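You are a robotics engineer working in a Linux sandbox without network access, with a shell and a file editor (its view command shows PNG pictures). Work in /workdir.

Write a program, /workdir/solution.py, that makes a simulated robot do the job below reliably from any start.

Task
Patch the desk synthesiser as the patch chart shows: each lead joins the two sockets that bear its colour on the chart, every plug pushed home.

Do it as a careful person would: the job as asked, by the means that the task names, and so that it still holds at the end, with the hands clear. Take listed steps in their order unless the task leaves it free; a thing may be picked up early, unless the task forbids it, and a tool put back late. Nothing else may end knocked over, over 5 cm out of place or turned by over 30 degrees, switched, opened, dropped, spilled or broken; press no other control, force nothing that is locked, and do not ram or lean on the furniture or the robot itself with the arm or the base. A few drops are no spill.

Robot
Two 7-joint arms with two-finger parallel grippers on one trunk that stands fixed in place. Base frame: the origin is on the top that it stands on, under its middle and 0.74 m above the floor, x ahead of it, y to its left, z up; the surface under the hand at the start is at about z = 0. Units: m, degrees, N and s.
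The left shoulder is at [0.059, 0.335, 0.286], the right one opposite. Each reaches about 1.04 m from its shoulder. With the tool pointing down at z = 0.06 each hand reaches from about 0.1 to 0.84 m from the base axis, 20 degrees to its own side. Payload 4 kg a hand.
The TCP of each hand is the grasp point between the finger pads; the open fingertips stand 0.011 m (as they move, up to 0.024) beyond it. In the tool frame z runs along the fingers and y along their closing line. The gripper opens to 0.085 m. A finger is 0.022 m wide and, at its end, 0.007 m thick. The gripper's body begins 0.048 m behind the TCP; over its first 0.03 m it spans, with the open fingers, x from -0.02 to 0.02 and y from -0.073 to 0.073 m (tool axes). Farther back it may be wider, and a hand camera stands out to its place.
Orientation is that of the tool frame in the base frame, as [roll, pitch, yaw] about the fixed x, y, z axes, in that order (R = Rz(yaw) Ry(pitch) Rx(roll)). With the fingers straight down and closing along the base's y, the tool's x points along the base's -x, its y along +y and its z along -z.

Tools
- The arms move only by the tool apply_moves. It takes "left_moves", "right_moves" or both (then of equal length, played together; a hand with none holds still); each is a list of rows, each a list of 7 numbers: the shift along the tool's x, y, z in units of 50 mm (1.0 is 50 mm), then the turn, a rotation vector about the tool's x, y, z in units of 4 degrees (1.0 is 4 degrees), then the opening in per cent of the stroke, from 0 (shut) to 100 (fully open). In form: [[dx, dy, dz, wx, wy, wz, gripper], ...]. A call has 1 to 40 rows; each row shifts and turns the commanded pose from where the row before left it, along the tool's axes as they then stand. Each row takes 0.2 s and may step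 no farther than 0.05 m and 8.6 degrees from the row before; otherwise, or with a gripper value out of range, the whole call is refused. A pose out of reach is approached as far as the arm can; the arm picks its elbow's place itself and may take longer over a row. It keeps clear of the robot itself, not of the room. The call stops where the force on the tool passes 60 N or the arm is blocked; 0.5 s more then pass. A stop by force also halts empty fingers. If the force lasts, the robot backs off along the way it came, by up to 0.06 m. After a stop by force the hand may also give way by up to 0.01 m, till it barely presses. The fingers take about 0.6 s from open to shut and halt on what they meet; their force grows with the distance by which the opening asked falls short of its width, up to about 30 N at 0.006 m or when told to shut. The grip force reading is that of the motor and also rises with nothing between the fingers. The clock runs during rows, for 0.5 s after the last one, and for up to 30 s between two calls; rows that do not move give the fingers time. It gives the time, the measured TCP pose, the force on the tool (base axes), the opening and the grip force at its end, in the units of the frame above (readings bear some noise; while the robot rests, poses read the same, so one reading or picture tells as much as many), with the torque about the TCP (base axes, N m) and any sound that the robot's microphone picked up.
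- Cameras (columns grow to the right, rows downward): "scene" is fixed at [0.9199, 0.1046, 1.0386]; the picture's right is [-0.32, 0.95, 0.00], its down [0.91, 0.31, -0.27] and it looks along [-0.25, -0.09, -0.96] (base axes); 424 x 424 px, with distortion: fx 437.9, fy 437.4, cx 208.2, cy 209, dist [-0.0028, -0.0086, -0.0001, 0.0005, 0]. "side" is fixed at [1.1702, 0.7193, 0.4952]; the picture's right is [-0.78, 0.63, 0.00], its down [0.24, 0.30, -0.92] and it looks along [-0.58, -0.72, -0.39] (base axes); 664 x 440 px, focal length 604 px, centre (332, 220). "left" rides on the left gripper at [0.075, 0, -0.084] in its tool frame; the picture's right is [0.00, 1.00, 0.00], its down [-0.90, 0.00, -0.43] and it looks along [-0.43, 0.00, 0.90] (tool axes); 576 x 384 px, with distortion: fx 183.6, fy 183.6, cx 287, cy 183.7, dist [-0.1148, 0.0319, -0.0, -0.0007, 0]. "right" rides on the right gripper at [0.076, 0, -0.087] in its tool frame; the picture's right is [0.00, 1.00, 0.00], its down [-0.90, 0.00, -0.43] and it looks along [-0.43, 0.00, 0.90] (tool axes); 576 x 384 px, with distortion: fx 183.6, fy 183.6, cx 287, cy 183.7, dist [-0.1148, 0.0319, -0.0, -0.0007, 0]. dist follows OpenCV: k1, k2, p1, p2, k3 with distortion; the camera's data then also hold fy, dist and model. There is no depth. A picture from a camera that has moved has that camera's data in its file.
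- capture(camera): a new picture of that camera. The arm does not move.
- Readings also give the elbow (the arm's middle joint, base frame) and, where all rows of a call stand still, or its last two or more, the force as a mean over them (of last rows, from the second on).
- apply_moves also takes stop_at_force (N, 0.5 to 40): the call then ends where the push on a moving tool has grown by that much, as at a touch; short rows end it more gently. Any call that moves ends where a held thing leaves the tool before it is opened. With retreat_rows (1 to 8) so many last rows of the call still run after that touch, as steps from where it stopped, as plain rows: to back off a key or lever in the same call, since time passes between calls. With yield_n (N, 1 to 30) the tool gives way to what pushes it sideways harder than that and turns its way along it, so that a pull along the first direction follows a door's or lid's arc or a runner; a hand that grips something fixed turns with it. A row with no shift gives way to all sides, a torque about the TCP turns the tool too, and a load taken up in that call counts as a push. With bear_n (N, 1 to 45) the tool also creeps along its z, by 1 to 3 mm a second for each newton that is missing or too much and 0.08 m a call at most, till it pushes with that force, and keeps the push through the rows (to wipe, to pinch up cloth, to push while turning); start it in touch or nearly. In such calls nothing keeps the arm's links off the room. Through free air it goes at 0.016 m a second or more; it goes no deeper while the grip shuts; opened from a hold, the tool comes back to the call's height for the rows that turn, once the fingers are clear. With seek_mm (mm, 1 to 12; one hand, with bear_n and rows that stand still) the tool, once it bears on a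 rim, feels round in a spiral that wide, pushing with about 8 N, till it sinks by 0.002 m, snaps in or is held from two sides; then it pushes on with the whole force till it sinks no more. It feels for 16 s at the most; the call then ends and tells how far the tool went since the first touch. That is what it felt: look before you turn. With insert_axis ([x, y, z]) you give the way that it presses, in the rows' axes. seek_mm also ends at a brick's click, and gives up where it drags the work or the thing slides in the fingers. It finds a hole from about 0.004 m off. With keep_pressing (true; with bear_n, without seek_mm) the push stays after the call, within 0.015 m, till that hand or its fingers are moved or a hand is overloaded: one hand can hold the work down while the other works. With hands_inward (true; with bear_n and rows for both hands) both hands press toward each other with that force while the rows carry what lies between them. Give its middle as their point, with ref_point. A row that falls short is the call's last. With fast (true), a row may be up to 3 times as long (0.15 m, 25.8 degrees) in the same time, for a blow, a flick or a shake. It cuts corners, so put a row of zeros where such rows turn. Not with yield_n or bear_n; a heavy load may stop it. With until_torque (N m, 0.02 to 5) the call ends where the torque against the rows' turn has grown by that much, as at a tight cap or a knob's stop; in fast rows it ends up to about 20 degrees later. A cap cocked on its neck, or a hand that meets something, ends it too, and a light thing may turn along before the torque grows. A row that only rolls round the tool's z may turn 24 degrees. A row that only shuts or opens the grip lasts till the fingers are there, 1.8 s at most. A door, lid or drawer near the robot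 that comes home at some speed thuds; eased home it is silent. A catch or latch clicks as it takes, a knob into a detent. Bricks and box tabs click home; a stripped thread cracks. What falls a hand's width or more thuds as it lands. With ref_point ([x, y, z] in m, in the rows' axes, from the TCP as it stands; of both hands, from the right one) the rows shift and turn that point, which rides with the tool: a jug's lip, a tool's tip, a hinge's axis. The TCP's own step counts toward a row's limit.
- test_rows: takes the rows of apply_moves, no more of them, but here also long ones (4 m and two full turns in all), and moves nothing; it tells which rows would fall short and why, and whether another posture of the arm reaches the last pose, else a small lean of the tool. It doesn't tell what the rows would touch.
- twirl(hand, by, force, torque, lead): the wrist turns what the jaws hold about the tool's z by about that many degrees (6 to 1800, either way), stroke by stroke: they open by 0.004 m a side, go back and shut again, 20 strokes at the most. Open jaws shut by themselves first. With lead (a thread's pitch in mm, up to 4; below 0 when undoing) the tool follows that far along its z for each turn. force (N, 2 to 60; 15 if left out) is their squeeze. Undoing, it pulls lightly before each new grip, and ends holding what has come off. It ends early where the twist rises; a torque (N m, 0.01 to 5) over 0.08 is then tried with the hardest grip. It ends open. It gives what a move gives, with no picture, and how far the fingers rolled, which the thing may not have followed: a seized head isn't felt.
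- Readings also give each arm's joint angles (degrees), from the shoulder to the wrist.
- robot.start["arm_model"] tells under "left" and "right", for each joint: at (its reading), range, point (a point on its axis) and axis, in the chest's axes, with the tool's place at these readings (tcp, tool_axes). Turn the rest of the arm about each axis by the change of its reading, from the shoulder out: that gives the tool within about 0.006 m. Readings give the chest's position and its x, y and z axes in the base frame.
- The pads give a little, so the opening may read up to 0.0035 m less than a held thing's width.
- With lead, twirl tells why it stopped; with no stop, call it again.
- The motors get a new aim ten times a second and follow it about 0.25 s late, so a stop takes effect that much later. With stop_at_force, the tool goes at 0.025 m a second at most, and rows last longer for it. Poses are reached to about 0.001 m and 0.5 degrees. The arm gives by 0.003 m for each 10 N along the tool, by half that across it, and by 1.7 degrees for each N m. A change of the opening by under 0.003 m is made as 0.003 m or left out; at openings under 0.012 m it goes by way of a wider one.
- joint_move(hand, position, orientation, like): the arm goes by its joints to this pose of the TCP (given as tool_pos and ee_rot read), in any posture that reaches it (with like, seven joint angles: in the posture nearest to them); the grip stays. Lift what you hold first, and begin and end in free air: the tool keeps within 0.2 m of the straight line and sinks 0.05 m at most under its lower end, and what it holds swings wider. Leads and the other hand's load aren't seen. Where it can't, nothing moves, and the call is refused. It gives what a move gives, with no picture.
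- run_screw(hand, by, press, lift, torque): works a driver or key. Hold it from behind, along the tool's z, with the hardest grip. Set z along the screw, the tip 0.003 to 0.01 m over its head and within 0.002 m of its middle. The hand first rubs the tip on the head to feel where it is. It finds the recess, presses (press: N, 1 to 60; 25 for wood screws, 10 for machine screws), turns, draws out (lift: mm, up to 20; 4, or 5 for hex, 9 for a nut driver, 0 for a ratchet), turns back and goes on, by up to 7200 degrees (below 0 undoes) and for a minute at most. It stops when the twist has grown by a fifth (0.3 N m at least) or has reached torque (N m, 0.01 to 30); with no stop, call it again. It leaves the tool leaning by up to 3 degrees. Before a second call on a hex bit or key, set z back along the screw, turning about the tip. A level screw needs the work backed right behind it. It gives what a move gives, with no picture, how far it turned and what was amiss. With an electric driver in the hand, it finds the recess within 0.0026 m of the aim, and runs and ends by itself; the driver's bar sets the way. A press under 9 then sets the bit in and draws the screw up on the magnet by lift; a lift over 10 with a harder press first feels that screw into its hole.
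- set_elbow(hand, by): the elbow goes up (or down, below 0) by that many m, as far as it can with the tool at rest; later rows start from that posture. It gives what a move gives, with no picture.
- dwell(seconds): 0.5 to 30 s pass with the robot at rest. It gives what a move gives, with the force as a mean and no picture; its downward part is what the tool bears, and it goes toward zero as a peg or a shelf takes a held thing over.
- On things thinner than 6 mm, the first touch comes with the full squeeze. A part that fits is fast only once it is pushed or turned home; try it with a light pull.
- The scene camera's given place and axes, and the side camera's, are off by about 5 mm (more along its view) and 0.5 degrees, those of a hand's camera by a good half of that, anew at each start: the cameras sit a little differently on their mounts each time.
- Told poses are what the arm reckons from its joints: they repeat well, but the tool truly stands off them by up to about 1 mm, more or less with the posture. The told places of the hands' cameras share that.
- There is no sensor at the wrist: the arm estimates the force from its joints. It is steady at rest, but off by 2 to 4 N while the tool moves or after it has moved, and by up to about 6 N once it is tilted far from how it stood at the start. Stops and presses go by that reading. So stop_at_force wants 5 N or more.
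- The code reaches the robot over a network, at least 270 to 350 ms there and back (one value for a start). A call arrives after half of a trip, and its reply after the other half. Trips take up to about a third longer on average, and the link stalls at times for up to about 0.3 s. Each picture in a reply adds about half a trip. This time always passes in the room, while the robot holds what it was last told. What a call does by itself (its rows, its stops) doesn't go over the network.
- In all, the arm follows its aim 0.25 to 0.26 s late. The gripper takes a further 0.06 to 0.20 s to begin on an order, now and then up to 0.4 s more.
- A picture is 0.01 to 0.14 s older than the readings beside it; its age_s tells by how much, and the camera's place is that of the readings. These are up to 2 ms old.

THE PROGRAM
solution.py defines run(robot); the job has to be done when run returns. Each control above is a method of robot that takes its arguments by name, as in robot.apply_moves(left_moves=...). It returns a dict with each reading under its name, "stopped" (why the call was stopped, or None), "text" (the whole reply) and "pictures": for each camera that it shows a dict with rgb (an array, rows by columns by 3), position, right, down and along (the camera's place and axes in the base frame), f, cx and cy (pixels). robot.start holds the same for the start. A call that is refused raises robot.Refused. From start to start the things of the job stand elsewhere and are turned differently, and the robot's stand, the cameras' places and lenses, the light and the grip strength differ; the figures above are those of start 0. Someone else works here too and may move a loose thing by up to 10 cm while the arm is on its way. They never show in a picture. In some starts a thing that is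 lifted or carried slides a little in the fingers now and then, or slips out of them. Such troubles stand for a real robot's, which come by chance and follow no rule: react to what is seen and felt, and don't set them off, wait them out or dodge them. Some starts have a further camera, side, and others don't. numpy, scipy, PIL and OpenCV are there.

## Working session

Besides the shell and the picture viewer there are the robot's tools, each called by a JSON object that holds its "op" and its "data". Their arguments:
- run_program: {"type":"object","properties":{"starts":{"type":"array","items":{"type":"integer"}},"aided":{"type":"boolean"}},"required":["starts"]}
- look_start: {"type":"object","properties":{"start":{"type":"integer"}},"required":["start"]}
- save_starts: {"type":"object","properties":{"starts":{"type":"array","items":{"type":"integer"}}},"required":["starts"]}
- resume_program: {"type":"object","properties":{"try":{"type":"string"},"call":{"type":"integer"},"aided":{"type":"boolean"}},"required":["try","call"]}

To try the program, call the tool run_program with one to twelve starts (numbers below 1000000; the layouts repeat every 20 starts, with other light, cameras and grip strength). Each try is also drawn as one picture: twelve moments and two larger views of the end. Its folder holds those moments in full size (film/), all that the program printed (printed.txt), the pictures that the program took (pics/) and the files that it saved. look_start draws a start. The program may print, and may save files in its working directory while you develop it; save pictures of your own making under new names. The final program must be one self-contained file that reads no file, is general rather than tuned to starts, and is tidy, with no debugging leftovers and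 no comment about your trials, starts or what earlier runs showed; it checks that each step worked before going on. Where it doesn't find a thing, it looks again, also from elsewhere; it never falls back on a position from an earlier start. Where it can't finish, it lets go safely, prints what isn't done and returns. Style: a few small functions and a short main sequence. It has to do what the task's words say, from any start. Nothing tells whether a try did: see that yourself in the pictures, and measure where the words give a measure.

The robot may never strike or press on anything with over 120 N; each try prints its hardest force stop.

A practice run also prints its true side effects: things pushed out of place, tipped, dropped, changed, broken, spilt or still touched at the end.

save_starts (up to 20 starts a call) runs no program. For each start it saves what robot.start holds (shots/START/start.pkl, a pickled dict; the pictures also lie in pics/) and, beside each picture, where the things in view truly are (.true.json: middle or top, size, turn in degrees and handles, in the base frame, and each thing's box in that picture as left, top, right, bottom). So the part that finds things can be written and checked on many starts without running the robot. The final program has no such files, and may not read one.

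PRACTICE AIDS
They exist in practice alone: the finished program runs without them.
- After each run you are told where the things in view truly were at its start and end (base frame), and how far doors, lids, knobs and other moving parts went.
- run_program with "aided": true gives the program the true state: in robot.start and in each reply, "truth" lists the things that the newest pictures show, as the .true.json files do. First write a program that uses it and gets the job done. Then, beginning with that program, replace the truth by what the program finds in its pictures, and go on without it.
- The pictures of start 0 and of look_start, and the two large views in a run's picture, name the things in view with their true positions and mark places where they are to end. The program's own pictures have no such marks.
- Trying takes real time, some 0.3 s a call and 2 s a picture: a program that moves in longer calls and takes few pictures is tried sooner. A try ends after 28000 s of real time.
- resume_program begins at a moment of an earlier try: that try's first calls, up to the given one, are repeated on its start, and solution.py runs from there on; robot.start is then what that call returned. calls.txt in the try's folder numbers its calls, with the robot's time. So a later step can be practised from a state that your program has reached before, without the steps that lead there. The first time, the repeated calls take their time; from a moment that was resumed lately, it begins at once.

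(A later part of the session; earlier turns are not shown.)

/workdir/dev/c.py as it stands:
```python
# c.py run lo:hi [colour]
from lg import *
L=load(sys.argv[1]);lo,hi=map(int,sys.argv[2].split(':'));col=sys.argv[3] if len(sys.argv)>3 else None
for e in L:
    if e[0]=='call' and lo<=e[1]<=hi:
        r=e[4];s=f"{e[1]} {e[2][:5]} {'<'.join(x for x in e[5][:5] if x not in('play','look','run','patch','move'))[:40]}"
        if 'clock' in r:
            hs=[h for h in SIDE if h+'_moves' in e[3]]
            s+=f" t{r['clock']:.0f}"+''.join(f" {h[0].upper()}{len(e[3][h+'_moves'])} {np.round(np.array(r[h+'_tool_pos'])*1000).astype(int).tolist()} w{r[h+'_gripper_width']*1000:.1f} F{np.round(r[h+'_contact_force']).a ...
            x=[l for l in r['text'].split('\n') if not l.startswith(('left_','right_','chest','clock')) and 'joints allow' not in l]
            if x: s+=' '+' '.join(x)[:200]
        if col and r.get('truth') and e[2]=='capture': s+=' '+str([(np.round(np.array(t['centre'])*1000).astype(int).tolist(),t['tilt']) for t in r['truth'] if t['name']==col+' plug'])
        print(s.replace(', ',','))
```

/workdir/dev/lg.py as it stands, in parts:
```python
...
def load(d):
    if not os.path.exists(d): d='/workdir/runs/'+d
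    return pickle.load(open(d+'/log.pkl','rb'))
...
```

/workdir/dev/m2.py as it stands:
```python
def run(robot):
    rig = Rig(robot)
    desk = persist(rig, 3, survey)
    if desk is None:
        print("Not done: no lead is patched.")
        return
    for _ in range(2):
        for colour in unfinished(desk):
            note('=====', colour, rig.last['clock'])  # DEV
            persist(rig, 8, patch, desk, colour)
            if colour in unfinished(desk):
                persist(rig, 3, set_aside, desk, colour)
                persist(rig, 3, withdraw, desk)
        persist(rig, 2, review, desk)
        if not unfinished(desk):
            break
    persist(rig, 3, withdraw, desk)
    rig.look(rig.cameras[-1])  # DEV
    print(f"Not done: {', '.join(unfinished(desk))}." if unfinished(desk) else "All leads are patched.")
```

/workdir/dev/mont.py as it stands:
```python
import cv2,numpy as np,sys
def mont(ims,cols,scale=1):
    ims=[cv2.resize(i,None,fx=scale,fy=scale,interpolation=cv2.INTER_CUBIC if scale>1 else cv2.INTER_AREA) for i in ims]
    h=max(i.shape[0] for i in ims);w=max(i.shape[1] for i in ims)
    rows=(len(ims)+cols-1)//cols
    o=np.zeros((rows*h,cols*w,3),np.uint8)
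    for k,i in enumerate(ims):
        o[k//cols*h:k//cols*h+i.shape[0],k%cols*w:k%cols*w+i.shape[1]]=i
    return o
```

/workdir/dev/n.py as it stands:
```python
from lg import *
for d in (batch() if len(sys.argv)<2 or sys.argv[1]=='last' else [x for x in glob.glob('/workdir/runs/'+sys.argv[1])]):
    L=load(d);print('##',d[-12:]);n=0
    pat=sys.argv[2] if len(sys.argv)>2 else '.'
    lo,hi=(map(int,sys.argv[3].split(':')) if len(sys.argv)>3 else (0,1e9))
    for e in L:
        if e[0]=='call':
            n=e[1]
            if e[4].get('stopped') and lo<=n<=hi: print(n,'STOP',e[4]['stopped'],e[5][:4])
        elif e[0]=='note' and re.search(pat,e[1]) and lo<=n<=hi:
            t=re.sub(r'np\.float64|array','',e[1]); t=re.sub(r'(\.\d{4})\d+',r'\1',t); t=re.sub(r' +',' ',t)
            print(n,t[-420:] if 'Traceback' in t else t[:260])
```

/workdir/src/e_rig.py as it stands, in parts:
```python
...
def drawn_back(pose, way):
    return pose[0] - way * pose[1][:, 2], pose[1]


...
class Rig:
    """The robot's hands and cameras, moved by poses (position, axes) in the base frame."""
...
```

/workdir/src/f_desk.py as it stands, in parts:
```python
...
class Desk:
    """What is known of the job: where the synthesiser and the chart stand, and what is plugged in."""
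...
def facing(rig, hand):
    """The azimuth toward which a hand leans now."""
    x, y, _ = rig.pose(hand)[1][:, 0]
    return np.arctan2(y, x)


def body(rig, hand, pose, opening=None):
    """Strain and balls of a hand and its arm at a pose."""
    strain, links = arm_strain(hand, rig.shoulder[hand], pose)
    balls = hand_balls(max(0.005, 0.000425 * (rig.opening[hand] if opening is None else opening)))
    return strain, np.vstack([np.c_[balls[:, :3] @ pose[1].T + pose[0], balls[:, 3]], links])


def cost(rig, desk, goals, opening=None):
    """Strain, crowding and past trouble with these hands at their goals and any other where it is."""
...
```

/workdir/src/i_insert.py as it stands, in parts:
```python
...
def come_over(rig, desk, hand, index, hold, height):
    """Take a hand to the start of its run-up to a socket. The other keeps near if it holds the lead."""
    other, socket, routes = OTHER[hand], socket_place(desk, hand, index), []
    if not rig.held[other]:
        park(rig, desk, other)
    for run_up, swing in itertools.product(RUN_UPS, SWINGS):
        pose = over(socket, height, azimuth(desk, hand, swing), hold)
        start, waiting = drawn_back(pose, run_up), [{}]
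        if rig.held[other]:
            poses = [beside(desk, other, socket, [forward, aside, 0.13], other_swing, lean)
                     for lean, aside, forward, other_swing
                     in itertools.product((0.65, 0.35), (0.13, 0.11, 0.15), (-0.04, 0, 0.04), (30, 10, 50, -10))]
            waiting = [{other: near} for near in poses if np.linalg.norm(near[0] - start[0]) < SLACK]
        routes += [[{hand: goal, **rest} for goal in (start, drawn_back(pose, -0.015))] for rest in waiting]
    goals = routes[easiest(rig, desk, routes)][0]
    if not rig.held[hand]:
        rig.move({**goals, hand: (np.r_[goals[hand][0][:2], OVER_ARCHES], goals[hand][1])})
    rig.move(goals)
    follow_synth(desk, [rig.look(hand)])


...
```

View /workdir/runs/033_start95/film.png

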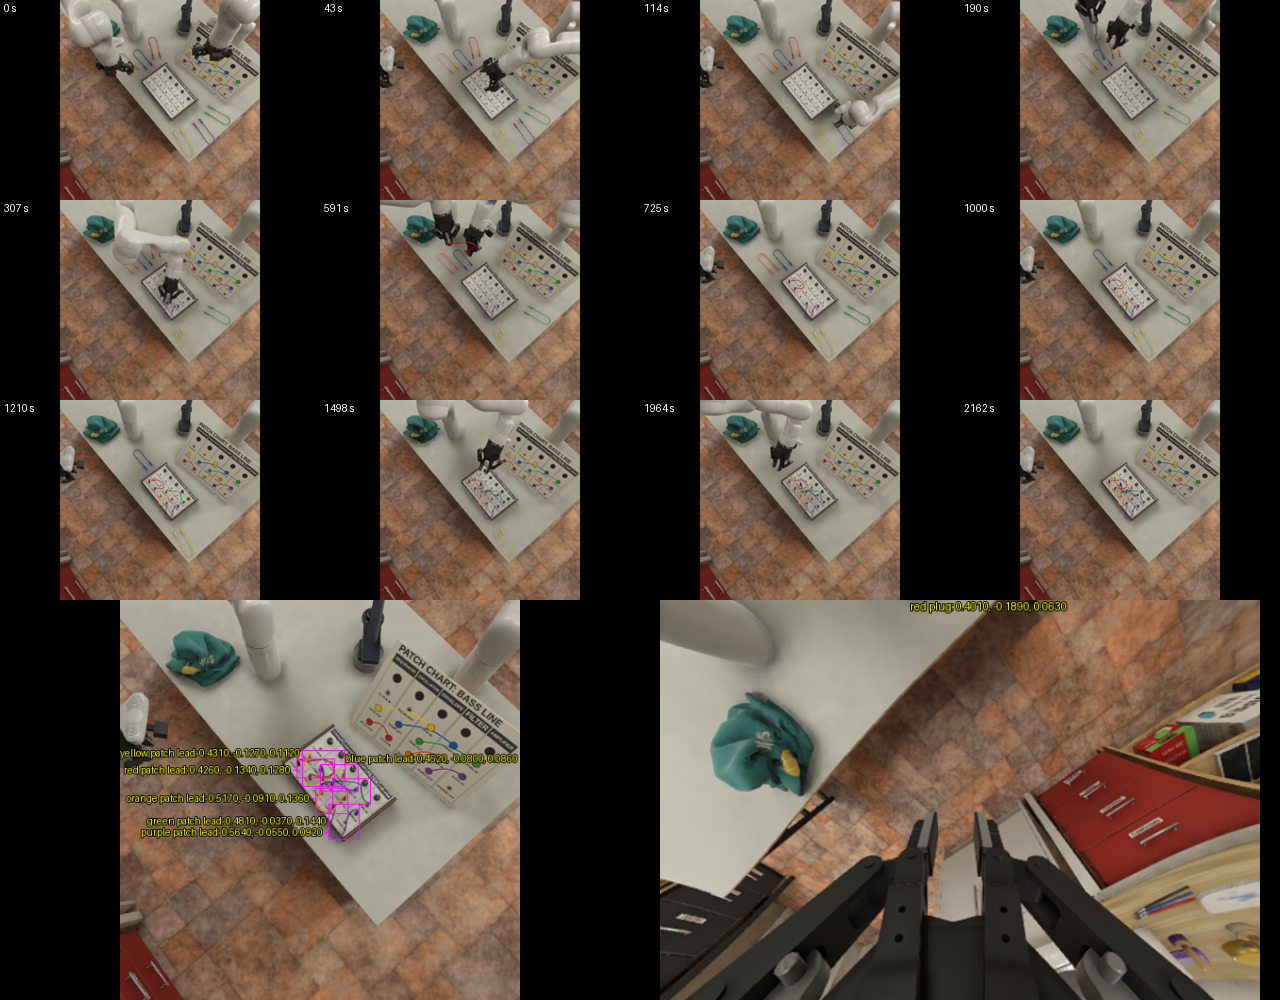

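```bash
cd /workdir && python3 dev/c.py 033_start49 505:545 none | cut -c1-250; python3 dev/n.py 033_start49 'formation|TROUBLE|aim|=====' 380:600 | cut -c1-200
```

```text
505 apply glide<come_over<take_aim t932 L23 [416,88,153] w9.5 F[-2,0,-3] R23 [505,-4,181] w9.5 F[-1,0,-4]
506 set_e trim<glide<come_over<take_aim t934
507 captu come_over<take_aim<plug_in
508 apply glide<take_aim<plug_in t937 L7 [460,119,107] w9.5 F[-1,2,-2]
509 dwell wait<take_aim<plug_in<persist t938
510 captu sight_socket<take_aim<plug_in
511 apply glide<take_aim<plug_in t940 L4 [460,118,96] w9.5 F[0,2,-3]
512 apply nudge<feel_for_socket<plug_in t943 L6 [458,119,88] w9.5 F[-4,3,1]
513 apply nudge<press<slide_in<plug_in t944 L2 [458,119,86] w9.5 F[-3,3,3]
514 apply nudge<press<slide_in<plug_in t945 L2 [458,119,84] w9.5 F[0,2,5]
515 apply nudge<relax<slide_in<plug_in t946 L2 [458,119,85] w9.5 F[1,2,-3]
516 apply grip<slide_in<plug_in t948 L1 [458,120,86] w19.2 F[-2,1,-1]
517 apply glide<slide_in<plug_in t949 L4 [461,121,91] w19.2 F[-1,2,-3]
518 apply grip<close_on_plug<slide_in<plug_in t951 L1 [461,121,91] w9.5 F[0,2,-3]
519 apply nudge<press<push_home<plug_in t952 L2 [461,121,91] w9.5 F[-2,3,3]
520 apply nudge<press<push_home<plug_in t953 L2 [461,121,89] w9.5 F[-3,4,7]
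521 apply nudge<press<push_home<plug_in t954 L2 [460,121,87] w9.5 F[-2,1,7] heard: snap
522 apply nudge<push_home<plug_in t956 L3 [460,121,85] w9.5 F[-4,4,16]
523 apply nudge<relax<push_home<plug_in t957 L2 [461,122,85] w9.5 F[-2,2,-1]
524 apply grip<let_go<plug_in t958 L1 [460,122,85] w25.3 F[-3,2,-1]
525 apply glide<let_go<plug_in t960 L4 [443,108,113] w25.3 F[-1,1,-2]
526 apply lift<lift_clear<let_go<plug_in t964 L20 [442,109,177] w25.3 F[-2,2,-2] stopped in row 11 (left hand): the force on the tool changed by as much as was asked (hand on the other arm); the commanded pose now lies on the row's line,as far along 
527 apply lift<lift_clear<let_go<plug_in t966 L20 [442,109,181] w25.3 F[-2,2,-3] stopped in row 3 (left hand): the force on the tool changed by as much as was asked (hand on the other arm); the commanded pose now lies on the row's line,as far along a
528 apply glide<lift_clear<let_go t967 L4 [460,106,188] w24.8 F[-20,4,-8]
529 apply lift<lift_clear<let_go<plug_in t969 L20 [460,107,193] w25.3 F[-2,2,-2] stopped in row 5 (left hand): the force on the tool changed by as much as was asked (hand on the other arm); the commanded pose now lies on the row's line,as far along a
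530 apply glide<lift_clear<let_go t971 L7 [500,103,185] w25.3 F[-2,0,-2]
531 set_e trim<glide<lift_clear<let_go t973
532 apply glide<lift_clear<let_go t974 L4 [508,102,183] w25.3 F[-1,0,-2]
533 apply lift<lift_clear<let_go<plug_in t977 L20 [507,102,199] w24.8 F[0,1,-5] stopped in row 8 (left hand): the force on the tool changed by as much as was asked; the commanded pose now lies on the row's line,as far along as the tool got
534 apply glide<lift_clear<let_go t979 L8 [576,95,202] w24.5 F[-14,-4,-12]
535 apply lift<lift_clear<let_go<plug_in t982 L20 [578,95,214] w25.3 F[-1,1,-1] stopped in row 8 (left hand): the force on the tool changed by as much as was asked; the commanded pose now lies on the row's line,as far along as the tool got
536 apply glide<lift_clear<let_go t983 L4 [614,108,203] w25.3 F[-1,1,-2]
537 apply lift<lift_clear<let_go<plug_in t988 L20 [614,108,250] w25.3 F[-2,0,-2]
538 apply lift<lift_clear<travel<park<come_over t993 L20 [614,108,269] w25.3 F[-1,1,-1]
539 apply glide<travel<park t997 L14 [479,500,340] w25.3 F[-1,1,-1]
540 test_ reaches<easiest<come_over<take_aim<plug_
541 apply glide<come_over<take_aim t1000 R7 [442,-3,158] w9.5 F[1,2,-3]
542 set_e trim<glide<come_over<take_aim t1002
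543 captu come_over<take_aim<plug_in
544 apply glide<take_aim<plug_in t1005 R8 [502,12,110] w9.5 F[1,1,-3]
545 dwell wait<take_aim<plug_in<persist t1006
## /033_start49
393 formation 0.2 0 6
396 formation 0.2 0 1
399 formation 0.22 1 20
401 formation 0.2 0 20
406 formation 0.2 0 320
410 formation 0.27 53 320
416 formation 0.29 216 960
422 aim left 0.0003 [-0.2, -0.3, 0.2]
445 TROUBLE patch the pin sticks at the socket's mouth 831.4
447 formation 0.2 0 20
451 formation 0.2 0 320
456 formation 0.27 53 320
463 TROUBLE patch the plug sits badly in the left hand 861.1
463 formation 0.2 0 20
468 formation 0.34 7 20
471 formation 0.2 0 4
480 formation 0.2 0 6
483 formation 0.2 0 1
486 formation 0.34 7 20
488 formation 0.2 0 20
492 formation 0.2 0 320
496 formation 0.79 112 320
501 formation 0.36 364 896
510 aim left 0.0003 [0.2, -0.1, -0.1]
526 STOP stopped in row 11 (left hand): the force on the tool changed by as much as was asked (hand on the other arm); the commanded pose now lies on the row's line, as far along as the tool got ['lif
527 STOP stopped in row 3 (left hand): the force on the tool changed by as much as was asked (hand on the other arm); the commanded pose now lies on the row's line, as far along as the tool got ['lift
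529 STOP stopped in row 5 (left hand): the force on the tool changed by as much as was asked (hand on the other arm); the commanded pose now lies on the row's line, as far along as the tool got ['lift
533 STOP stopped in row 8 (left hand): the force on the tool changed by as much as was asked; the commanded pose now lies on the row's line, as far along as the tool got ['lift', 'lift_clear', 'let_go
535 STOP stopped in row 8 (left hand): the force on the tool changed by as much as was asked; the commanded pose now lies on the row's line, as far along as the tool got ['lift', 'lift_clear', 'let_go
539 formation 0.22 1 20
546 aim right 0.0 [-0.2, 0.2, -0.4]
575 TROUBLE patch the pin does not find its socket 1055.5
577 formation 0.2 0 320
583 TROUBLE patch the plug sits badly in the right hand 1072.9
584 formation 3.87 290 936
597 formation 0.2 0 20
```

```bash
cd /workdir && python3 dev/c.py 033_start95 925:945 none | cut -c1-250; python3 dev/c.py 033_start95 775:785 none | cut -c1-250; python3 dev/c.py 033_start95 266:280 none | cut -c1-250; cat dev/c.py
```

```text
925 apply nudge<press<push_home<plug_in t1708 L2 [415,-51,86] w9.6 F[1,2,15] heard: snap
926 apply nudge<push_home<plug_in t1710 L3 [415,-51,85] w9.6 F[0,5,25]
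927 apply nudge<relax<push_home<plug_in t1711 L2 [416,-51,85] w9.1 F[2,2,2]
928 apply grip<let_go<plug_in t1712 L1 [416,-51,85] w25.2 F[1,0,-1]
929 apply glide<let_go<plug_in t1714 L4 [395,-44,113] w25.2 F[2,1,-1]
930 apply lift<lift_clear<let_go<plug_in t1719 L20 [394,-43,201] w25.2 F[0,-1,2] stopped in row 15 (left hand): the force on the tool changed by as much as was asked (hand on the other arm); the commanded pose now lies on the row's line,as far along 
931 apply glide<lift_clear<let_go t1721 L7 [383,-51,196] w23.5 F[-4,19,6]
932 apply glide<lift_clear<let_go t1723 L4 [380,-56,194] w22.8 F[-6,30,12]
933 apply lift<lift_clear<let_go<plug_in t1725 L20 [382,-55,199] w25.2 F[0,0,-1] stopped in row 5 (left hand): the force on the tool changed by as much as was asked (hand on the other arm); the commanded pose now lies on the row's line,as far along a
934 set_e trim<lift<lift_clear<let_go<plug_in t1726
935 apply glide<lift_clear<let_go t1728 L5 [389,-77,192] w21.6 F[-8,36,13]
936 apply grip<let_go<back_off<persist t1729 L1 [389,-77,192] w22.1 F[-8,36,13]
937 apply glide<let_go<back_off t1731 L4 [389,-77,196] w21.6 F[-8,36,8] left hand out of reach,approached as far as the arm can: row 2 (row 2: the arm would meet the other arm; short by 0.012 m and 0.0 degrees)
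938 apply lift<lift_clear<let_go<back_off<persist t1736 L20 [389,-76,196] w21.6 F[-8,36,7]
939 apply lift<lift_clear<let_go<back_off<persist t1740 L20 [389,-76,196] w21.6 F[-8,36,7]
940 apply glide<lift_clear<let_go t1742 L4 [406,-77,207] w23.3 F[-6,15,3]
941 test_ reaches<easiest<take_up<inspect
942 apply glide<take_up<inspect t1746 L11 [436,-94,226] w25.2 F[0,2,-1] R11 [324,-130,205] w9.1 F[4,-1,0]
943 set_e trim<glide<take_up<inspect t1747
944 apply glide<take_up<inspect t1749 L4 [440,-92,232] w25.2 F[1,0,-2] R4 [317,-130,208] w9.1 F[2,2,1]
945 captu measure_hold<inspect<persist
775 apply nudge<push_home<plug_in t1429 L3 [455,-15,86] w9.1 F[-2,3,24]
776 apply nudge<relax<push_home<plug_in t1431 L2 [455,-15,86] w9.1 F[4,0,1]
777 apply grip<let_go<plug_in t1432 L1 [454,-15,86] w25.2 F[2,2,0]
778 apply glide<let_go<plug_in t1434 L4 [432,-11,113] w25.2 F[2,0,-2]
779 apply lift<lift_clear<let_go<plug_in t1437 L20 [432,-10,175] w25.2 F[0,1,0] stopped in row 11 (left hand): the force on the tool changed by as much as was asked (hand on the other arm); the commanded pose now lies on the row's line,as far along a
780 apply lift<lift_clear<let_go<plug_in t1439 L20 [432,-11,179] w25.2 F[1,1,0] stopped in row 4 (left hand): the force on the tool changed by as much as was asked (hand on the other arm); the commanded pose now lies on the row's line,as far along as
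781 apply glide<lift_clear<let_go t1441 L4 [451,6,189] w25.2 F[0,0,-3]
782 apply lift<lift_clear<let_go<plug_in t1445 L20 [452,6,250] w25.2 F[2,-1,-2]
783 apply lift<lift_clear<travel<park<come_over t1450 L20 [452,6,271] w25.2 F[-1,0,-3]
784 apply glide<travel<park t1454 L13 [467,253,306] w25.2 F[1,0,-1]
785 set_e trim<glide<travel<park t1455
266 apply glide<take_dangling<hand_over t497 L33 [326,-138,166] w42.0 F[1,1,-1]
267 set_e trim<glide<take_dangling<hand_over t499 left hand out of reach,approached as far as the arm can: row 1
268 captu take_dangling<hand_over<take_both
269 test_ reaches<easiest<take_dangling<hand_over<
270 apply glide<take_dangling<hand_over t502 L5 [350,-120,175] w42.0 F[0,2,-2]
271 apply grip<close_on_plug<take_dangling<hand_ov t504 L1 [350,-120,175] w0.0 F[0,2,-2]
272 apply grip<close_on_plug<take_dangling<hand_ov t505 L1 [350,-120,175] w42.7 F[0,2,-2]
273 apply glide<take_dangling<hand_over t506 L4 [312,-114,178] w42.7 F[2,1,-2] left hand out of reach,approached as far as the arm can: row 3 (row 3: the arm would meet the robot's body; short by 0.013 m and 0.0 degrees)
274 set_e trim<glide<take_dangling<hand_over t508 left hand out of reach,approached as far as the arm can: row 1
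275 apply grip<let_go<back_off<persist t509 L1 [312,-114,178] w42.7 F[2,2,-1]
276 apply glide<let_go<back_off t510 L4 [312,-114,178] w42.7 F[2,2,-1] left hand out of reach,approached as far as the arm can: row 1 (row 1: the arm would meet the robot's body; short by 0.004 m and 0.0 degrees)
277 apply lift<lift_clear<let_go<back_off<persist t515 L20 [312,-113,251] w42.7 F[0,1,-3]
278 set_e trim<lift<lift_clear<let_go<back_off t517 left hand out of reach,approached as far as the arm can: row 1
279 apply lift<lift_clear<travel<park<let_dangle t522 L20 [311,-113,270] w42.7 F[2,2,-4]
280 set_e trim<lift<lift_clear<travel<park t524 left hand out of reach,approached as far as the arm can: row 1
# c.py run lo:hi [colour]
from lg import *
L=load(sys.argv[1]);lo,hi=map(int,sys.argv[2].split(':'));col=sys.argv[3] if len(sys.argv)>3 else None
for e in L:
    if e[0]=='call' and lo<=e[1]<=hi:
        r=e[4];s=f"{e[1]} {e[2][:5]} {'<'.join(x for x in e[5][:5] if x not in('play','look','run','patch','move'))[:40]}"
        if 'clock' in r:
            hs=[h for h in SIDE if h+'_moves' in e[3]]
            s+=f" t{r['clock']:.0f}"+''.join(f" {h[0].upper()}{len(e[3][h+'_moves'])} {np.round(np.array(r[h+'_tool_pos'])*1000).astype(int).tolist()} w{r[h+'_gripper_width']*1000:.1f} F{np.round(r[h+'_contact_force']).astype(int).tolist()}"+(f" q{np.round(r[h+'_joint angles']).astype(int).tolist()}" if len(sys.argv)>4 else '') for h in hs)
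            x=[l for l in r['text'].split('\n') if not l.startswith(('left_','right_','chest','clock')) and 'joints allow' not in l]
            if x: s+=' '+' '.join(x)[:200]
        if col and r.get('truth') and e[2]=='capture': s+=' '+str([(np.round(np.array(t['centre'])*1000).astype(int).tolist(),t['tilt']) for t in r['truth'] if t['name']==col+' plug'])
        print(s.replace(', ',','))
```

```bash
cd /workdir && cat dev/lg.py; cat dev/y4.py; cat dev/ed.py; cat dev/m10.py
```

```text
import sys,pickle,glob,re,os;sys.path.insert(0,'/workdir/dev')
from mont import *
exec(''.join(open(f).read() for f in sorted(glob.glob('/workdir/src/[a-y]_*.py'))))
np.set_printoptions(precision=4,suppress=True,linewidth=200)
def note(*a): pass
def batch(k=-1):
    ds=sorted(glob.glob('/workdir/runs/*'),key=lambda d:(d.split('/')[-1][:3],int(d.split('start')[-1])));ids=sorted({d.split('/')[-1][:3] for d in ds}); i=ids[k] if isinstance(k,int) else k
    return [d for d in ds if d.split('/')[-1][:3]==i]
def load(d):
    if not os.path.exists(d): d='/workdir/runs/'+d
    return pickle.load(open(d+'/log.pkl','rb'))
def pic(e):
    c=e[3]['camera'];p=dict(e[4]['pictures'][c]);p['rgb']=cv2.imdecode(p['rgb'],1);return c,p
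def caps(L):
    out=[];last=L[0][1];mount={h:np.zeros(6) for h in SIDE};synth=None
    for e in L:
        if e[0]=='note':
            m=re.match(r'mount (\w+) (\[.*?\]) (\[.*?\])',e[1])
            if m: mount=dict(mount);mount[m[1]]=np.array(eval(m[2]));synth=np.array(eval(m[3]))
        if e[0]!='call':continue
        if e[2]=='capture': out.append(dict(n=e[1],e=e,cam=e[3]['camera'],st=e[5],last=last,mount=mount,synth=synth,truth=e[4].get('truth')))
        elif 'clock' in e[4]: last=e[4]
    return out
def vw(c):
    cam,p=pic(c['e']);v=View(cam,p);v.raw=p['rgb'];return v.shifted(c['mount'][cam]) if cam in SIDE else v
def pose_of(r,h): return np.array(r[h+'_tool_pos']),Rotation.from_euler('xyz',r[h+'_ee_rot'],degrees=True).as_matrix()
def notes(L): return [e[1] for e in L if e[0]=='note']
from lg import *
import time,json
st=pickle.load(open('dev/stands.pkl','rb'))
class R: pass
P={'purple':[9,13],'red':[10,11],'orange':[8,12],'green':[4,7],'blue':[3,6],'yellow':[2,5]}
class Fake(Rig):
    def pose(s,h): return s.P[h] if hasattr(s,'P') else Rig.pose(s,h)
    def move(s,g,speed=0): s.P.update(g)
    def look(s,c): return None
    def reaches(s,r): return True
    def at_ease(s,h): return True
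G=inspect.__globals__
G['measure_hold']=lambda *a: [9,9]; G['lift_clear']=lambda *a: None; G['follow_synth']=lambda *a: None; G['settle_arm']=lambda *a: None
def sw(rig,desk,h): return round(SIDE[h]*np.degrees((desk.synth[3]-facing(rig,h))%(2*np.pi)-np.pi))
for s in eval(sys.argv[1]):
    r=R();r.start=pickle.load(open(f'shots/{s}/start.pkl','rb'));rig=Fake(r);rig.P={h:rest_pose(h) for h in SIDE};desk=Desk(*st[s]);desk.patches=P;desk.stands={h:desk.synth for h in SIDE};out=[]
    G['note']=lambda *a: out.append(f"{a[1]:.1f}")
    t=time.time()
    for col in working_order(P):
        so=sockets_of(desk,col);rig.held={h:TAKING_HOLD for h in SIDE};rig.opening={h:0 for h in SIDE};out.append('|'+col[0])
        try:
            side_by_side(rig, desk, to_base(desk.synth, np.mean(SOCKETS[desk.patches[col]], axis=0) - [0.02, 0, 0]))
            for h in so: inspect(rig,desk,h,col,so[h]);out[-1]+=f"/{sw(rig,desk,h)}"
            for h in list(so)[::-1]:
                come_over(rig,desk,h,so[h],rig.held[h],0.015);out[-1]+=f"/{sw(rig,desk,h)}";rig.held[h]=None;rig.P[h]=(rig.P[h][0]+0.1*UP,rig.P[h][1]);desk.seated.add(so[h])
        except Trouble: out.append('FAIL')
    print(s,' '.join(out),round(time.time()-t))
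def sub(f,a,b):
    s=open(f).read(); assert s.count(a)==1,(f,a,s.count(a)); open(f,'w').write(s.replace(a,b))
def span(f,a,b,new):
    s=open(f).read(); i=s.index(a); j=s.index(b,i) if b else len(s); open(f,'w').write(s[:i]+new+s[j:])
A,B,C,D,E,F,G,H,I,J=[f'/workdir/src/{n}.py' for n in 'a_head b_survey c_sockets d_plugs e_rig f_desk g_pick h_hand i_insert j_job'.split()]
M='/workdir/dev/m2.py'
def run(robot):
    rig,desk=resume(robot)
    persist(rig,3,patch,desk,'blue')
```

```bash
cd /workdir && python3 dev/c.py 033_start49 415:465 none | cut -c1-200; python3 dev/n.py 033_start49 'probe|hold|push|aim' 405:465 | cut -c1-200
```

```text
415 captu measure_hold<inspect<persist
416 captu measure_hold<inspect<persist
417 test_ reaches<easiest<come_over<take_aim<plug_
418 apply glide<come_over<take_aim t788 L8 [409,114,163] w9.5 F[-1,1,-3] R8 [505,-5,181] w9.5 F[0,1,-3]
419 captu come_over<take_aim<plug_in
420 apply glide<take_aim<plug_in t791 L7 [452,123,109] w9.5 F[-3,1,-1]
421 dwell wait<take_aim<plug_in<persist t792
422 captu sight_socket<take_aim<plug_in
423 apply glide<take_aim<plug_in t795 L4 [452,123,97] w9.5 F[-2,2,-4]
424 apply nudge<feel_for_socket<plug_in t797 L6 [453,123,94] w9.5 F[-4,2,9]
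425 apply nudge<feel_for_socket<plug_in t798 L2 [452,123,97] w9.5 F[-3,1,-3]
426 apply nudge<feel_for_socket<plug_in t800 L6 [452,123,94] w9.5 F[-3,2,9]
427 apply nudge<feel_for_socket<plug_in t801 L2 [451,123,97] w9.5 F[-1,2,-3]
428 apply nudge<feel_for_socket<plug_in t804 L6 [451,122,94] w9.5 F[-4,4,10]
429 apply nudge<feel_for_socket<plug_in t805 L2 [451,122,97] w9.5 F[-1,3,-2]
430 apply nudge<feel_for_socket<plug_in t807 L6 [451,123,94] w9.5 F[-4,4,11]
431 apply nudge<feel_for_socket<plug_in t808 L2 [451,124,97] w9.5 F[-3,1,-2]
432 apply nudge<feel_for_socket<plug_in t810 L6 [451,123,94] w9.5 F[-3,4,12]
433 apply nudge<feel_for_socket<plug_in t811 L2 [450,124,97] w9.5 F[0,1,-2]
434 apply nudge<feel_for_socket<plug_in t814 L6 [451,122,94] w9.5 F[-2,3,10]
435 apply nudge<feel_for_socket<plug_in t815 L2 [450,123,97] w9.5 F[-3,2,-2]
436 apply nudge<feel_for_socket<plug_in t817 L6 [450,123,93] w9.5 F[-1,3,8]
437 apply nudge<feel_for_socket<plug_in t818 L2 [450,122,97] w9.5 F[-2,2,-2]
438 apply nudge<feel_for_socket<plug_in t820 L6 [453,125,93] w9.5 F[-3,3,8]
439 apply nudge<feel_for_socket<plug_in t821 L2 [453,124,97] w9.5 F[-1,1,-2]
440 apply nudge<feel_for_socket<plug_in t823 L6 [449,123,93] w9.5 F[-3,2,8]
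441 apply nudge<feel_for_socket<plug_in t825 L2 [448,123,96] w9.5 F[-2,1,-2]
442 apply nudge<feel_for_socket<plug_in t827 L6 [454,124,92] w9.5 F[0,1,7]
443 apply nudge<feel_for_socket<plug_in t828 L2 [452,124,97] w9.5 F[-2,1,-2]
444 apply nudge<feel_for_socket<plug_in t830 L6 [452,124,92] w9.5 F[0,3,8]
445 apply nudge<press<slide_in<plug_in t831 L2 [454,125,91] w9.2 F[1,3,11]
446 apply glide<back_off<persist t834 L7 [457,126,110] w9.2 F[-3,1,-2]
447 apply lift<lift_clear<back_off<persist t838 L20 [457,126,190] w9.2 F[-2,1,-2]
448 test_ reaches<easiest<take_up<side_by_side
449 apply glide<take_up<side_by_side t842 L11 [468,136,256] w9.2 F[-1,2,-4] R11 [475,6,255] w9.5 F[1,-1,-2]
450 set_e trim<glide<take_up<side_by_side t844
451 apply glide<take_up<side_by_side t845 L4 [469,138,271] w9.2 F[-2,2,-4] R4 [469,7,270] w9.5 F[1,-1,-2]
452 test_ reaches<easiest<take_up<inspect
453 apply glide<take_up<inspect t848 L5 [510,103,231] w9.5 F[-2,2,-2] R5 [451,-12,209] w9.5 F[2,1,-2]
454 set_e trim<glide<take_up<inspect t850
455 captu measure_hold<inspect<persist
456 captu measure_hold<inspect<persist
457 test_ reaches<easiest<take_up<inspect
458 apply glide<take_up<inspect t854 L6 [476,106,224] w9.2 F[-3,2,-2] R6 [456,-13,218] w9.5 F[1,2,-3]
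459 set_e trim<glide<take_up<inspect t856
460 apply glide<take_up<inspect t859 L12 [408,113,209] w9.2 F[-2,2,-2] R12 [467,-15,231] w9.5 F[2,-2,0]
461 set_e trim<glide<take_up<inspect t861
462 captu measure_hold<inspect<persist
463 captu measure_hold<inspect<persist
464 test_ reaches<easiest<take_up<side_by_side<let
465 apply glide<take_up<side_by_side t866 L10 [429,115,252] w9.2 F[-2,1,-2] R10 [446,-16,258] w9.5 F[3,1,-3]
## /033_start49
410 hold right 1.8 [15, 12] [-13.6, 43.7, 44.0] [-12.5, 44.5, 45.5]
416 hold left -0.2 [12, 11] [-19.1, 42.2, 40.0] [-20.8, 41.9, 38.7]
422 aim left 0.0003 [-0.2, -0.3, 0.2]
424 probe left [0.5, -0.0] [-1.0, 0.5, 0.8] [-4.0, 2.0, 9.0]
426 probe left [0.8, 0.0] [0.0, -0.3, 0.7] [-3.0, 2.0, 9.0]
428 probe left [1.2, 0.3] [0.7, 1.1, 0.7] [-4.0, 4.0, 10.0]
430 probe left [1.5, -0.2] [0.4, -0.4, 0.5] [-4.0, 4.0, 11.0]
432 probe left [1.7, -0.3] [0.9, -0.6, 0.5] [-3.0, 4.0, 12.0]
434 probe left [2.0, 0.3] [0.7, 0.4, 0.1] [-2.0, 3.0, 10.0]
436 probe left [2.3, -0.0] [1.7, 0.1, -0.3] [-1.0, 3.0, 8.0]
438 probe left [-1.2, -1.0] [-2.0, -1.8, -0.2] [-3.0, 3.0, 8.0]
440 probe left [2.8, -0.2] [2.6, -0.5, -0.5] [-3.0, 2.0, 8.0]
442 probe left [-1.0, -0.8] [-2.1, -1.0, -1.1] [-0.0, 1.0, 7.0]
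444 probe left [-0.2, -1.5] [-0.9, -1.4, -1.3] [-0.0, 3.0, 8.0]
445 push [1.8, 0.6, -1.2] [3.0, 1.0, 15.0] False 4.1
456 hold right 0.8 [15, 12] [-12.5, 44.5, 45.5] [-11.5, 44.2, 46.5]
463 hold left -1.5 [16, 6] [-20.8, 41.9, 38.7] [-10.1, 38.8, 60.1]
```

```bash
cd /workdir && cat > dev/y6.py <<'E'
# clearance between the hands during the lift after plugging in
from lg import *
class R: pass
for d in sys.argv[1:]:
  for run in sorted(glob.glob('runs/'+d)):
    L=load(run); r=R(); r.start=dict(L[0][1]); r.start['pictures']={c:dict(p,rgb=cv2.imdecode(p['rgb'],1)) for c,p in r.start['pictures'].items()}
    rig=Rig(r); out=[]; prev=None
    for e in L:
        if e[0]!='call' or 'clock' not in e[4]: continue
        if e[5][1:4]==['lift_clear','let_go','plug_in'] and e[5][0]=='lift' and 'left_moves' in e[3] and prev[5][:2]!=['lift','lift_clear'] and 'lift_clear' not in prev[5]:
            st=pickle.loads(e[6]); desk=Desk.__new__(Desk); vars(desk).update(st['Desk']); rig.last=prev[4]; rig.opening=st['Rig']['opening']
            p,a=rig.pose('left'); cs=[];gs=[]
            for z in (p[2],0.18,0.22,0.27):
                pose=(np.r_[p[:2],z],a); b=body(rig,'left',pose)[1]; o=body(rig,'right',rig.pose('right'))[1]
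                gs.append(round(1000*(cdist(b[:,:3],o[:,:3])-o[:,3]-b[:,3:]).min())); cs.append(round(cost(rig,desk,{'left':pose}),1))
            sw=round(np.degrees((desk.synth[3]-facing(rig,'left'))%(2*np.pi)-np.pi))
            print(run[5:],e[1],'swing',sw,'gap',gs,'cost',cs[1:],'STOP at %.3f'%e[4]['left_tool_pos'][2] if e[4]['stopped'] else '','arm' if 'other arm' in e[4]['text'] else '')
        prev=e
E
python3 dev/y6.py '033_start95' '033_start49' '033_start40' '030_start79' '030_start66'
```

```text
033_start95 156 swing 10 gap [56, 33, 41, 67] cost [np.float64(0.0), np.float64(0.1), np.float64(0.4)]  
033_start95 362 swing 10 gap [41, 2, 15, 30] cost [np.float64(8.1), np.float64(3.6), np.float64(0.0)]  
033_start95 507 swing 20 gap [59, 28, 36, 64] cost [np.float64(0.2), np.float64(0.5), np.float64(1.0)]  
033_start95 615 swing 10 gap [57, 33, 42, 68] cost [np.float64(0.0), np.float64(0.1), np.float64(0.5)]  
033_start95 779 swing -38 gap [28, -8, 0, 11] cost [np.float64(18.4), np.float64(16.0), np.float64(4.7)] STOP at 0.175 arm
033_start95 930 swing -30 gap [28, -3, -2, 2] cost [np.float64(16.8), np.float64(21.4), np.float64(8.8)] STOP at 0.201 arm
033_start49 123 swing -15 gap [52, 20, 30, 50] cost [np.float64(0.9), np.float64(0.0), np.float64(0.0)]  
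033_start49 229 swing 40 gap [86, 76, 81, 93] cost [np.float64(0.0), np.float64(0.0), np.float64(0.0)]  
033_start49 334 swing -15 gap [44, 21, 31, 54] cost [np.float64(0.7), np.float64(0.0), np.float64(0.0)]  
033_start49 526 swing -38 gap [28, -8, 1, 11] cost [np.float64(18.2), np.float64(15.7), np.float64(4.4)] STOP at 0.177 arm
033_start49 678 swing -30 gap [58, 32, 41, 70] cost [np.float64(0.0), np.float64(0.0), np.float64(0.0)]  
033_start49 833 swing -15 gap [50, 17, 28, 47] cost [np.float64(1.4), np.float64(0.0), np.float64(0.0)]  
033_start49 943 swing 0 gap [45, 8, 19, 34] cost [np.float64(4.8), np.float64(1.9), np.float64(0.0)]  
033_start40 121 swing 30 gap [83, 62, 68, 91] cost [np.float64(0.0), np.float64(0.0), np.float64(0.0)]  
033_start40 258 swing 30 gap [81, 59, 65, 88] cost [np.float64(0.0), np.float64(0.0), np.float64(0.0)]  
033_start40 357 swing -15 gap [44, 22, 32, 54] cost [np.float64(0.6), np.float64(0.0), np.float64(0.0)]  
033_start40 464 swing -15 gap [51, 19, 29, 48] cost [np.float64(1.1), np.float64(0.0), np.float64(0.0)]  
033_start40 617 swing -15 gap [51, 17, 27, 46] cost [np.float64(1.5), np.float64(0.1), np.float64(0.0)]  
033_start40 721 swing 20 gap [69, 46, 54, 81] cost [np.float64(0.0), np.float64(0.0), np.float64(0.0)]  
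030_start79 117 swing -15 gap [52, 19, 29, 48] cost [np.float64(1.1), np.float64(0.0), np.float64(0.0)]  
030_start79 246 swing 30 gap [43, 31, 27, 22] cost [np.float64(0.0), np.float64(0.1), np.float64(0.6)]  
030_start79 348 swing -15 gap [44, 21, 31, 52] cost [np.float64(0.8), np.float64(0.0), np.float64(0.0)]  
030_start79 449 swing -30 gap [56, 29, 38, 68] cost [np.float64(0.0), np.float64(0.0), np.float64(0.1)]  
030_start79 576 swing -30 gap [41, 2, 8, 18] cost [np.float64(8.1), np.float64(8.0), np.float64(1.5)]  
030_start79 702 swing -30 gap [41, 1, 8, 18] cost [np.float64(8.3), np.float64(7.9), np.float64(1.6)]  
030_start66 123 swing -30 gap [58, 32, 40, 69] cost [np.float64(0.0), np.float64(0.0), np.float64(0.0)]  
030_start66 230 swing 50 gap [77, 52, 55, 71] cost [np.float64(0.0), np.float64(0.0), np.float64(0.1)]  
030_start66 355 swing -15 gap [44, 22, 32, 53] cost [np.float64(0.5), np.float64(0.0), np.float64(0.0)]  
030_start66 465 swing -30 gap [56, 30, 38, 68] cost [np.float64(0.0), np.float64(0.0), np.float64(0.0)]  
030_start66 593 swing -15 gap [50, 18, 28, 46] cost [np.float64(1.3), np.float64(0.0), np.float64(0.0)]  
030_start66 695 swing -15 gap [50, 18, 28, 46] cost [np.float64(1.3), np.float64(0.0), np.float64(0.0)]  
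```

```bash
cd /workdir && cp -r src src_v6 && timeout 500 python3 dev/y4.py "[15,9,19,0,6,7]" ; python3 - <<'E'
import sys; sys.path.insert(0,'dev'); from ed import *
sub(I,'''        routes += [[{hand: goal, **rest} for goal in (start, drawn_back(pose, -0.015))] for rest in waiting]
''','''        way_out = np.r_[drawn_back(pose, 0.035)[0][:2], 0.19], pose[1]
        routes += [[{hand: goal, **rest} for goal in (start, drawn_back(pose, -0.015), way_out)] for rest in waiting]
''')
E
echo; timeout 500 python3 dev/y4.py "[15,9,19,0,6,7]"
```

```text
15 |p 0.2 0.3/40 0.2/10 0.2/10 0.2/30 |r 0.3 0.2/10 0.2/20 0.2/30 0.3/0 |o 0.2 0.2/30 0.2/20 0.2/20 0.2/20 |g 0.2 0.2/30 0.2/10 0.3/10 0.2/30 |b 0.2 0.2/30 0.2/20 0.2/20 0.2/20 |y 0.3 0.2/20 0.2/20 0.3/-30 0.3/10 14
9 |p 0.2 0.2/30 0.3/-15 0.3/-15 0.2/30 |r 0.2 0.2/10 0.2/30 0.2/30 0.3/0 |o 0.2 0.2/30 0.2/0 0.3/-15 0.2/20 |g 0.2 0.2/30 0.3/-15 0.3/-30 0.2/20 |b 0.2 0.2/10 0.3/-15 0.3/-15 0.3/10 |y 0.2 0.3/0 0.2/0 0.3/-15 0.3/-15 14
19 |p 0.2 0.2/30 0.3/-15 0.3/-15 0.2/30 |r 0.2 0.3/0 0.2/30 0.2/30 0.3/-15 |o 0.2 0.2/30 0.2/0 0.3/-15 0.2/20 |g 0.2 0.2/20 0.3/-15 0.5/-30 0.3/10 |b 0.2 0.2/0 0.3/-15 0.5/-30 0.3/0 |y 0.2 0.3/-15 0.2/10 0.6/-38 0.3/-15 14
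0 |p 0.2 0.2/30 0.2/30 0.2/40 0.2/30 |r 0.2 0.2/30 0.2/30 0.2/30 0.2/30 |o 0.2 0.2/30 0.2/30 0.3/0 0.2/20 |g 0.2 0.2/30 0.3/-15 0.3/-15 0.2/30 |b 0.2 0.2/30 0.2/50 0.3/-15 0.2/30 |y 0.2 0.2/30 0.2/20 0.2/10 0.2/20 13
6 |p 0.2 0.2/30 0.3/-30 0.3/-30 0.2/30 |r 0.2 0.2/30 0.2/30 0.2/20 0.3/10 |o 0.2 0.2/30 0.3/-15 0.3/-15 0.2/20 |g 0.2 0.2/30 0.3/-30 0.3/-30 0.2/30 |b 0.2 0.2/30 0.3/-15 0.3/-15 0.2/20 |y 0.2 0.2/10 0.3/-15 0.3/-15 0.3/0 13
7 |p 0.2 0.2/30 0.3/-15 0.3/-15 0.2/30 |r 0.2 0.2/40 0.2/30 0.2/30 0.3/50 |o 0.2 0.2/30 0.2/10 0.3/0 0.2/20 |g 0.2 0.2/30 0.3/-15 0.3/-15 0.2/20 |b 0.2 0.2/10 0.2/0 0.3/-15 0.3/0 |y 0.2 0.3/0 0.2/10 0.2/10 0.3/-15 13

15 |p 0.2 0.3/40 0.2/10 0.2/10 0.2/30 |r 0.3 0.2/10 0.2/20 0.2/30 0.3/0 |o 0.2 0.2/30 0.2/20 0.2/20 0.2/20 |g 0.2 0.2/30 0.2/10 0.3/10 0.2/30 |b 0.2 0.2/30 0.2/20 0.2/20 0.2/20 |y 0.3 0.2/20 0.2/20 0.5/20 0.3/10 18
9 |p 0.2 0.2/30 0.3/-15 0.3/-15 0.2/30 |r 0.2 0.2/10 0.2/30 0.2/30 0.3/0 |o 0.2 0.2/30 0.2/0 0.3/-15 0.2/20 |g 0.2 0.2/30 0.3/-15 0.3/-30 0.2/20 |b 0.2 0.2/10 0.3/-15 0.3/-15 0.3/10 |y 0.2 0.3/0 0.2/0 0.3/-15 0.3/-15 18
19 |p 0.2 0.2/30 0.3/-15 0.3/-15 0.2/30 |r 0.2 0.3/0 0.2/30 0.2/30 0.3/-15 |o 0.2 0.2/30 0.2/0 0.3/-15 0.2/20 |g 0.2 0.2/20 0.3/-15 0.5/-30 0.3/10 |b 0.2 0.2/0 0.3/-15 0.5/-30 0.3/0 |y 0.2 0.3/-15 0.2/10 0.9/-30 0.3/-15 18
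0 |p 0.2 0.2/30 0.2/30 0.2/40 0.2/30 |r 0.2 0.2/30 0.2/30 0.2/30 0.2/30 |o 0.2 0.2/30 0.2/30 0.3/0 0.2/20 |g 0.2 0.2/30 0.3/-15 0.3/-15 0.2/30 |b 0.2 0.2/30 0.2/50 0.3/-15 0.2/30 |y 0.2 0.2/30 0.2/20 0.2/10 0.2/20 18
6 |p 0.2 0.2/30 0.3/-30 0.3/-30 0.2/30 |r 0.2 0.2/30 0.2/30 0.2/20 0.3/10 |o 0.2 0.2/30 0.3/-15 0.3/-15 0.2/20 |g 0.2 0.2/30 0.3/-30 0.3/-30 0.2/30 |b 0.2 0.2/30 0.3/-15 0.3/-15 0.2/20 |y 0.2 0.2/10 0.3/-15 0.3/-15 0.3/0 18
7 |p 0.2 0.2/30 0.3/-15 0.3/-15 0.2/30 |r 0.2 0.2/40 0.2/30 0.2/30 0.3/50 |o 0.2 0.2/30 0.2/10 0.3/0 0.2/20 |g 0.2 0.2/30 0.3/-15 0.3/-15 0.2/20 |b 0.2 0.2/10 0.2/0 0.3/-15 0.3/0 |y 0.2 0.3/0 0.2/10 0.2/10 0.3/-15 18
```

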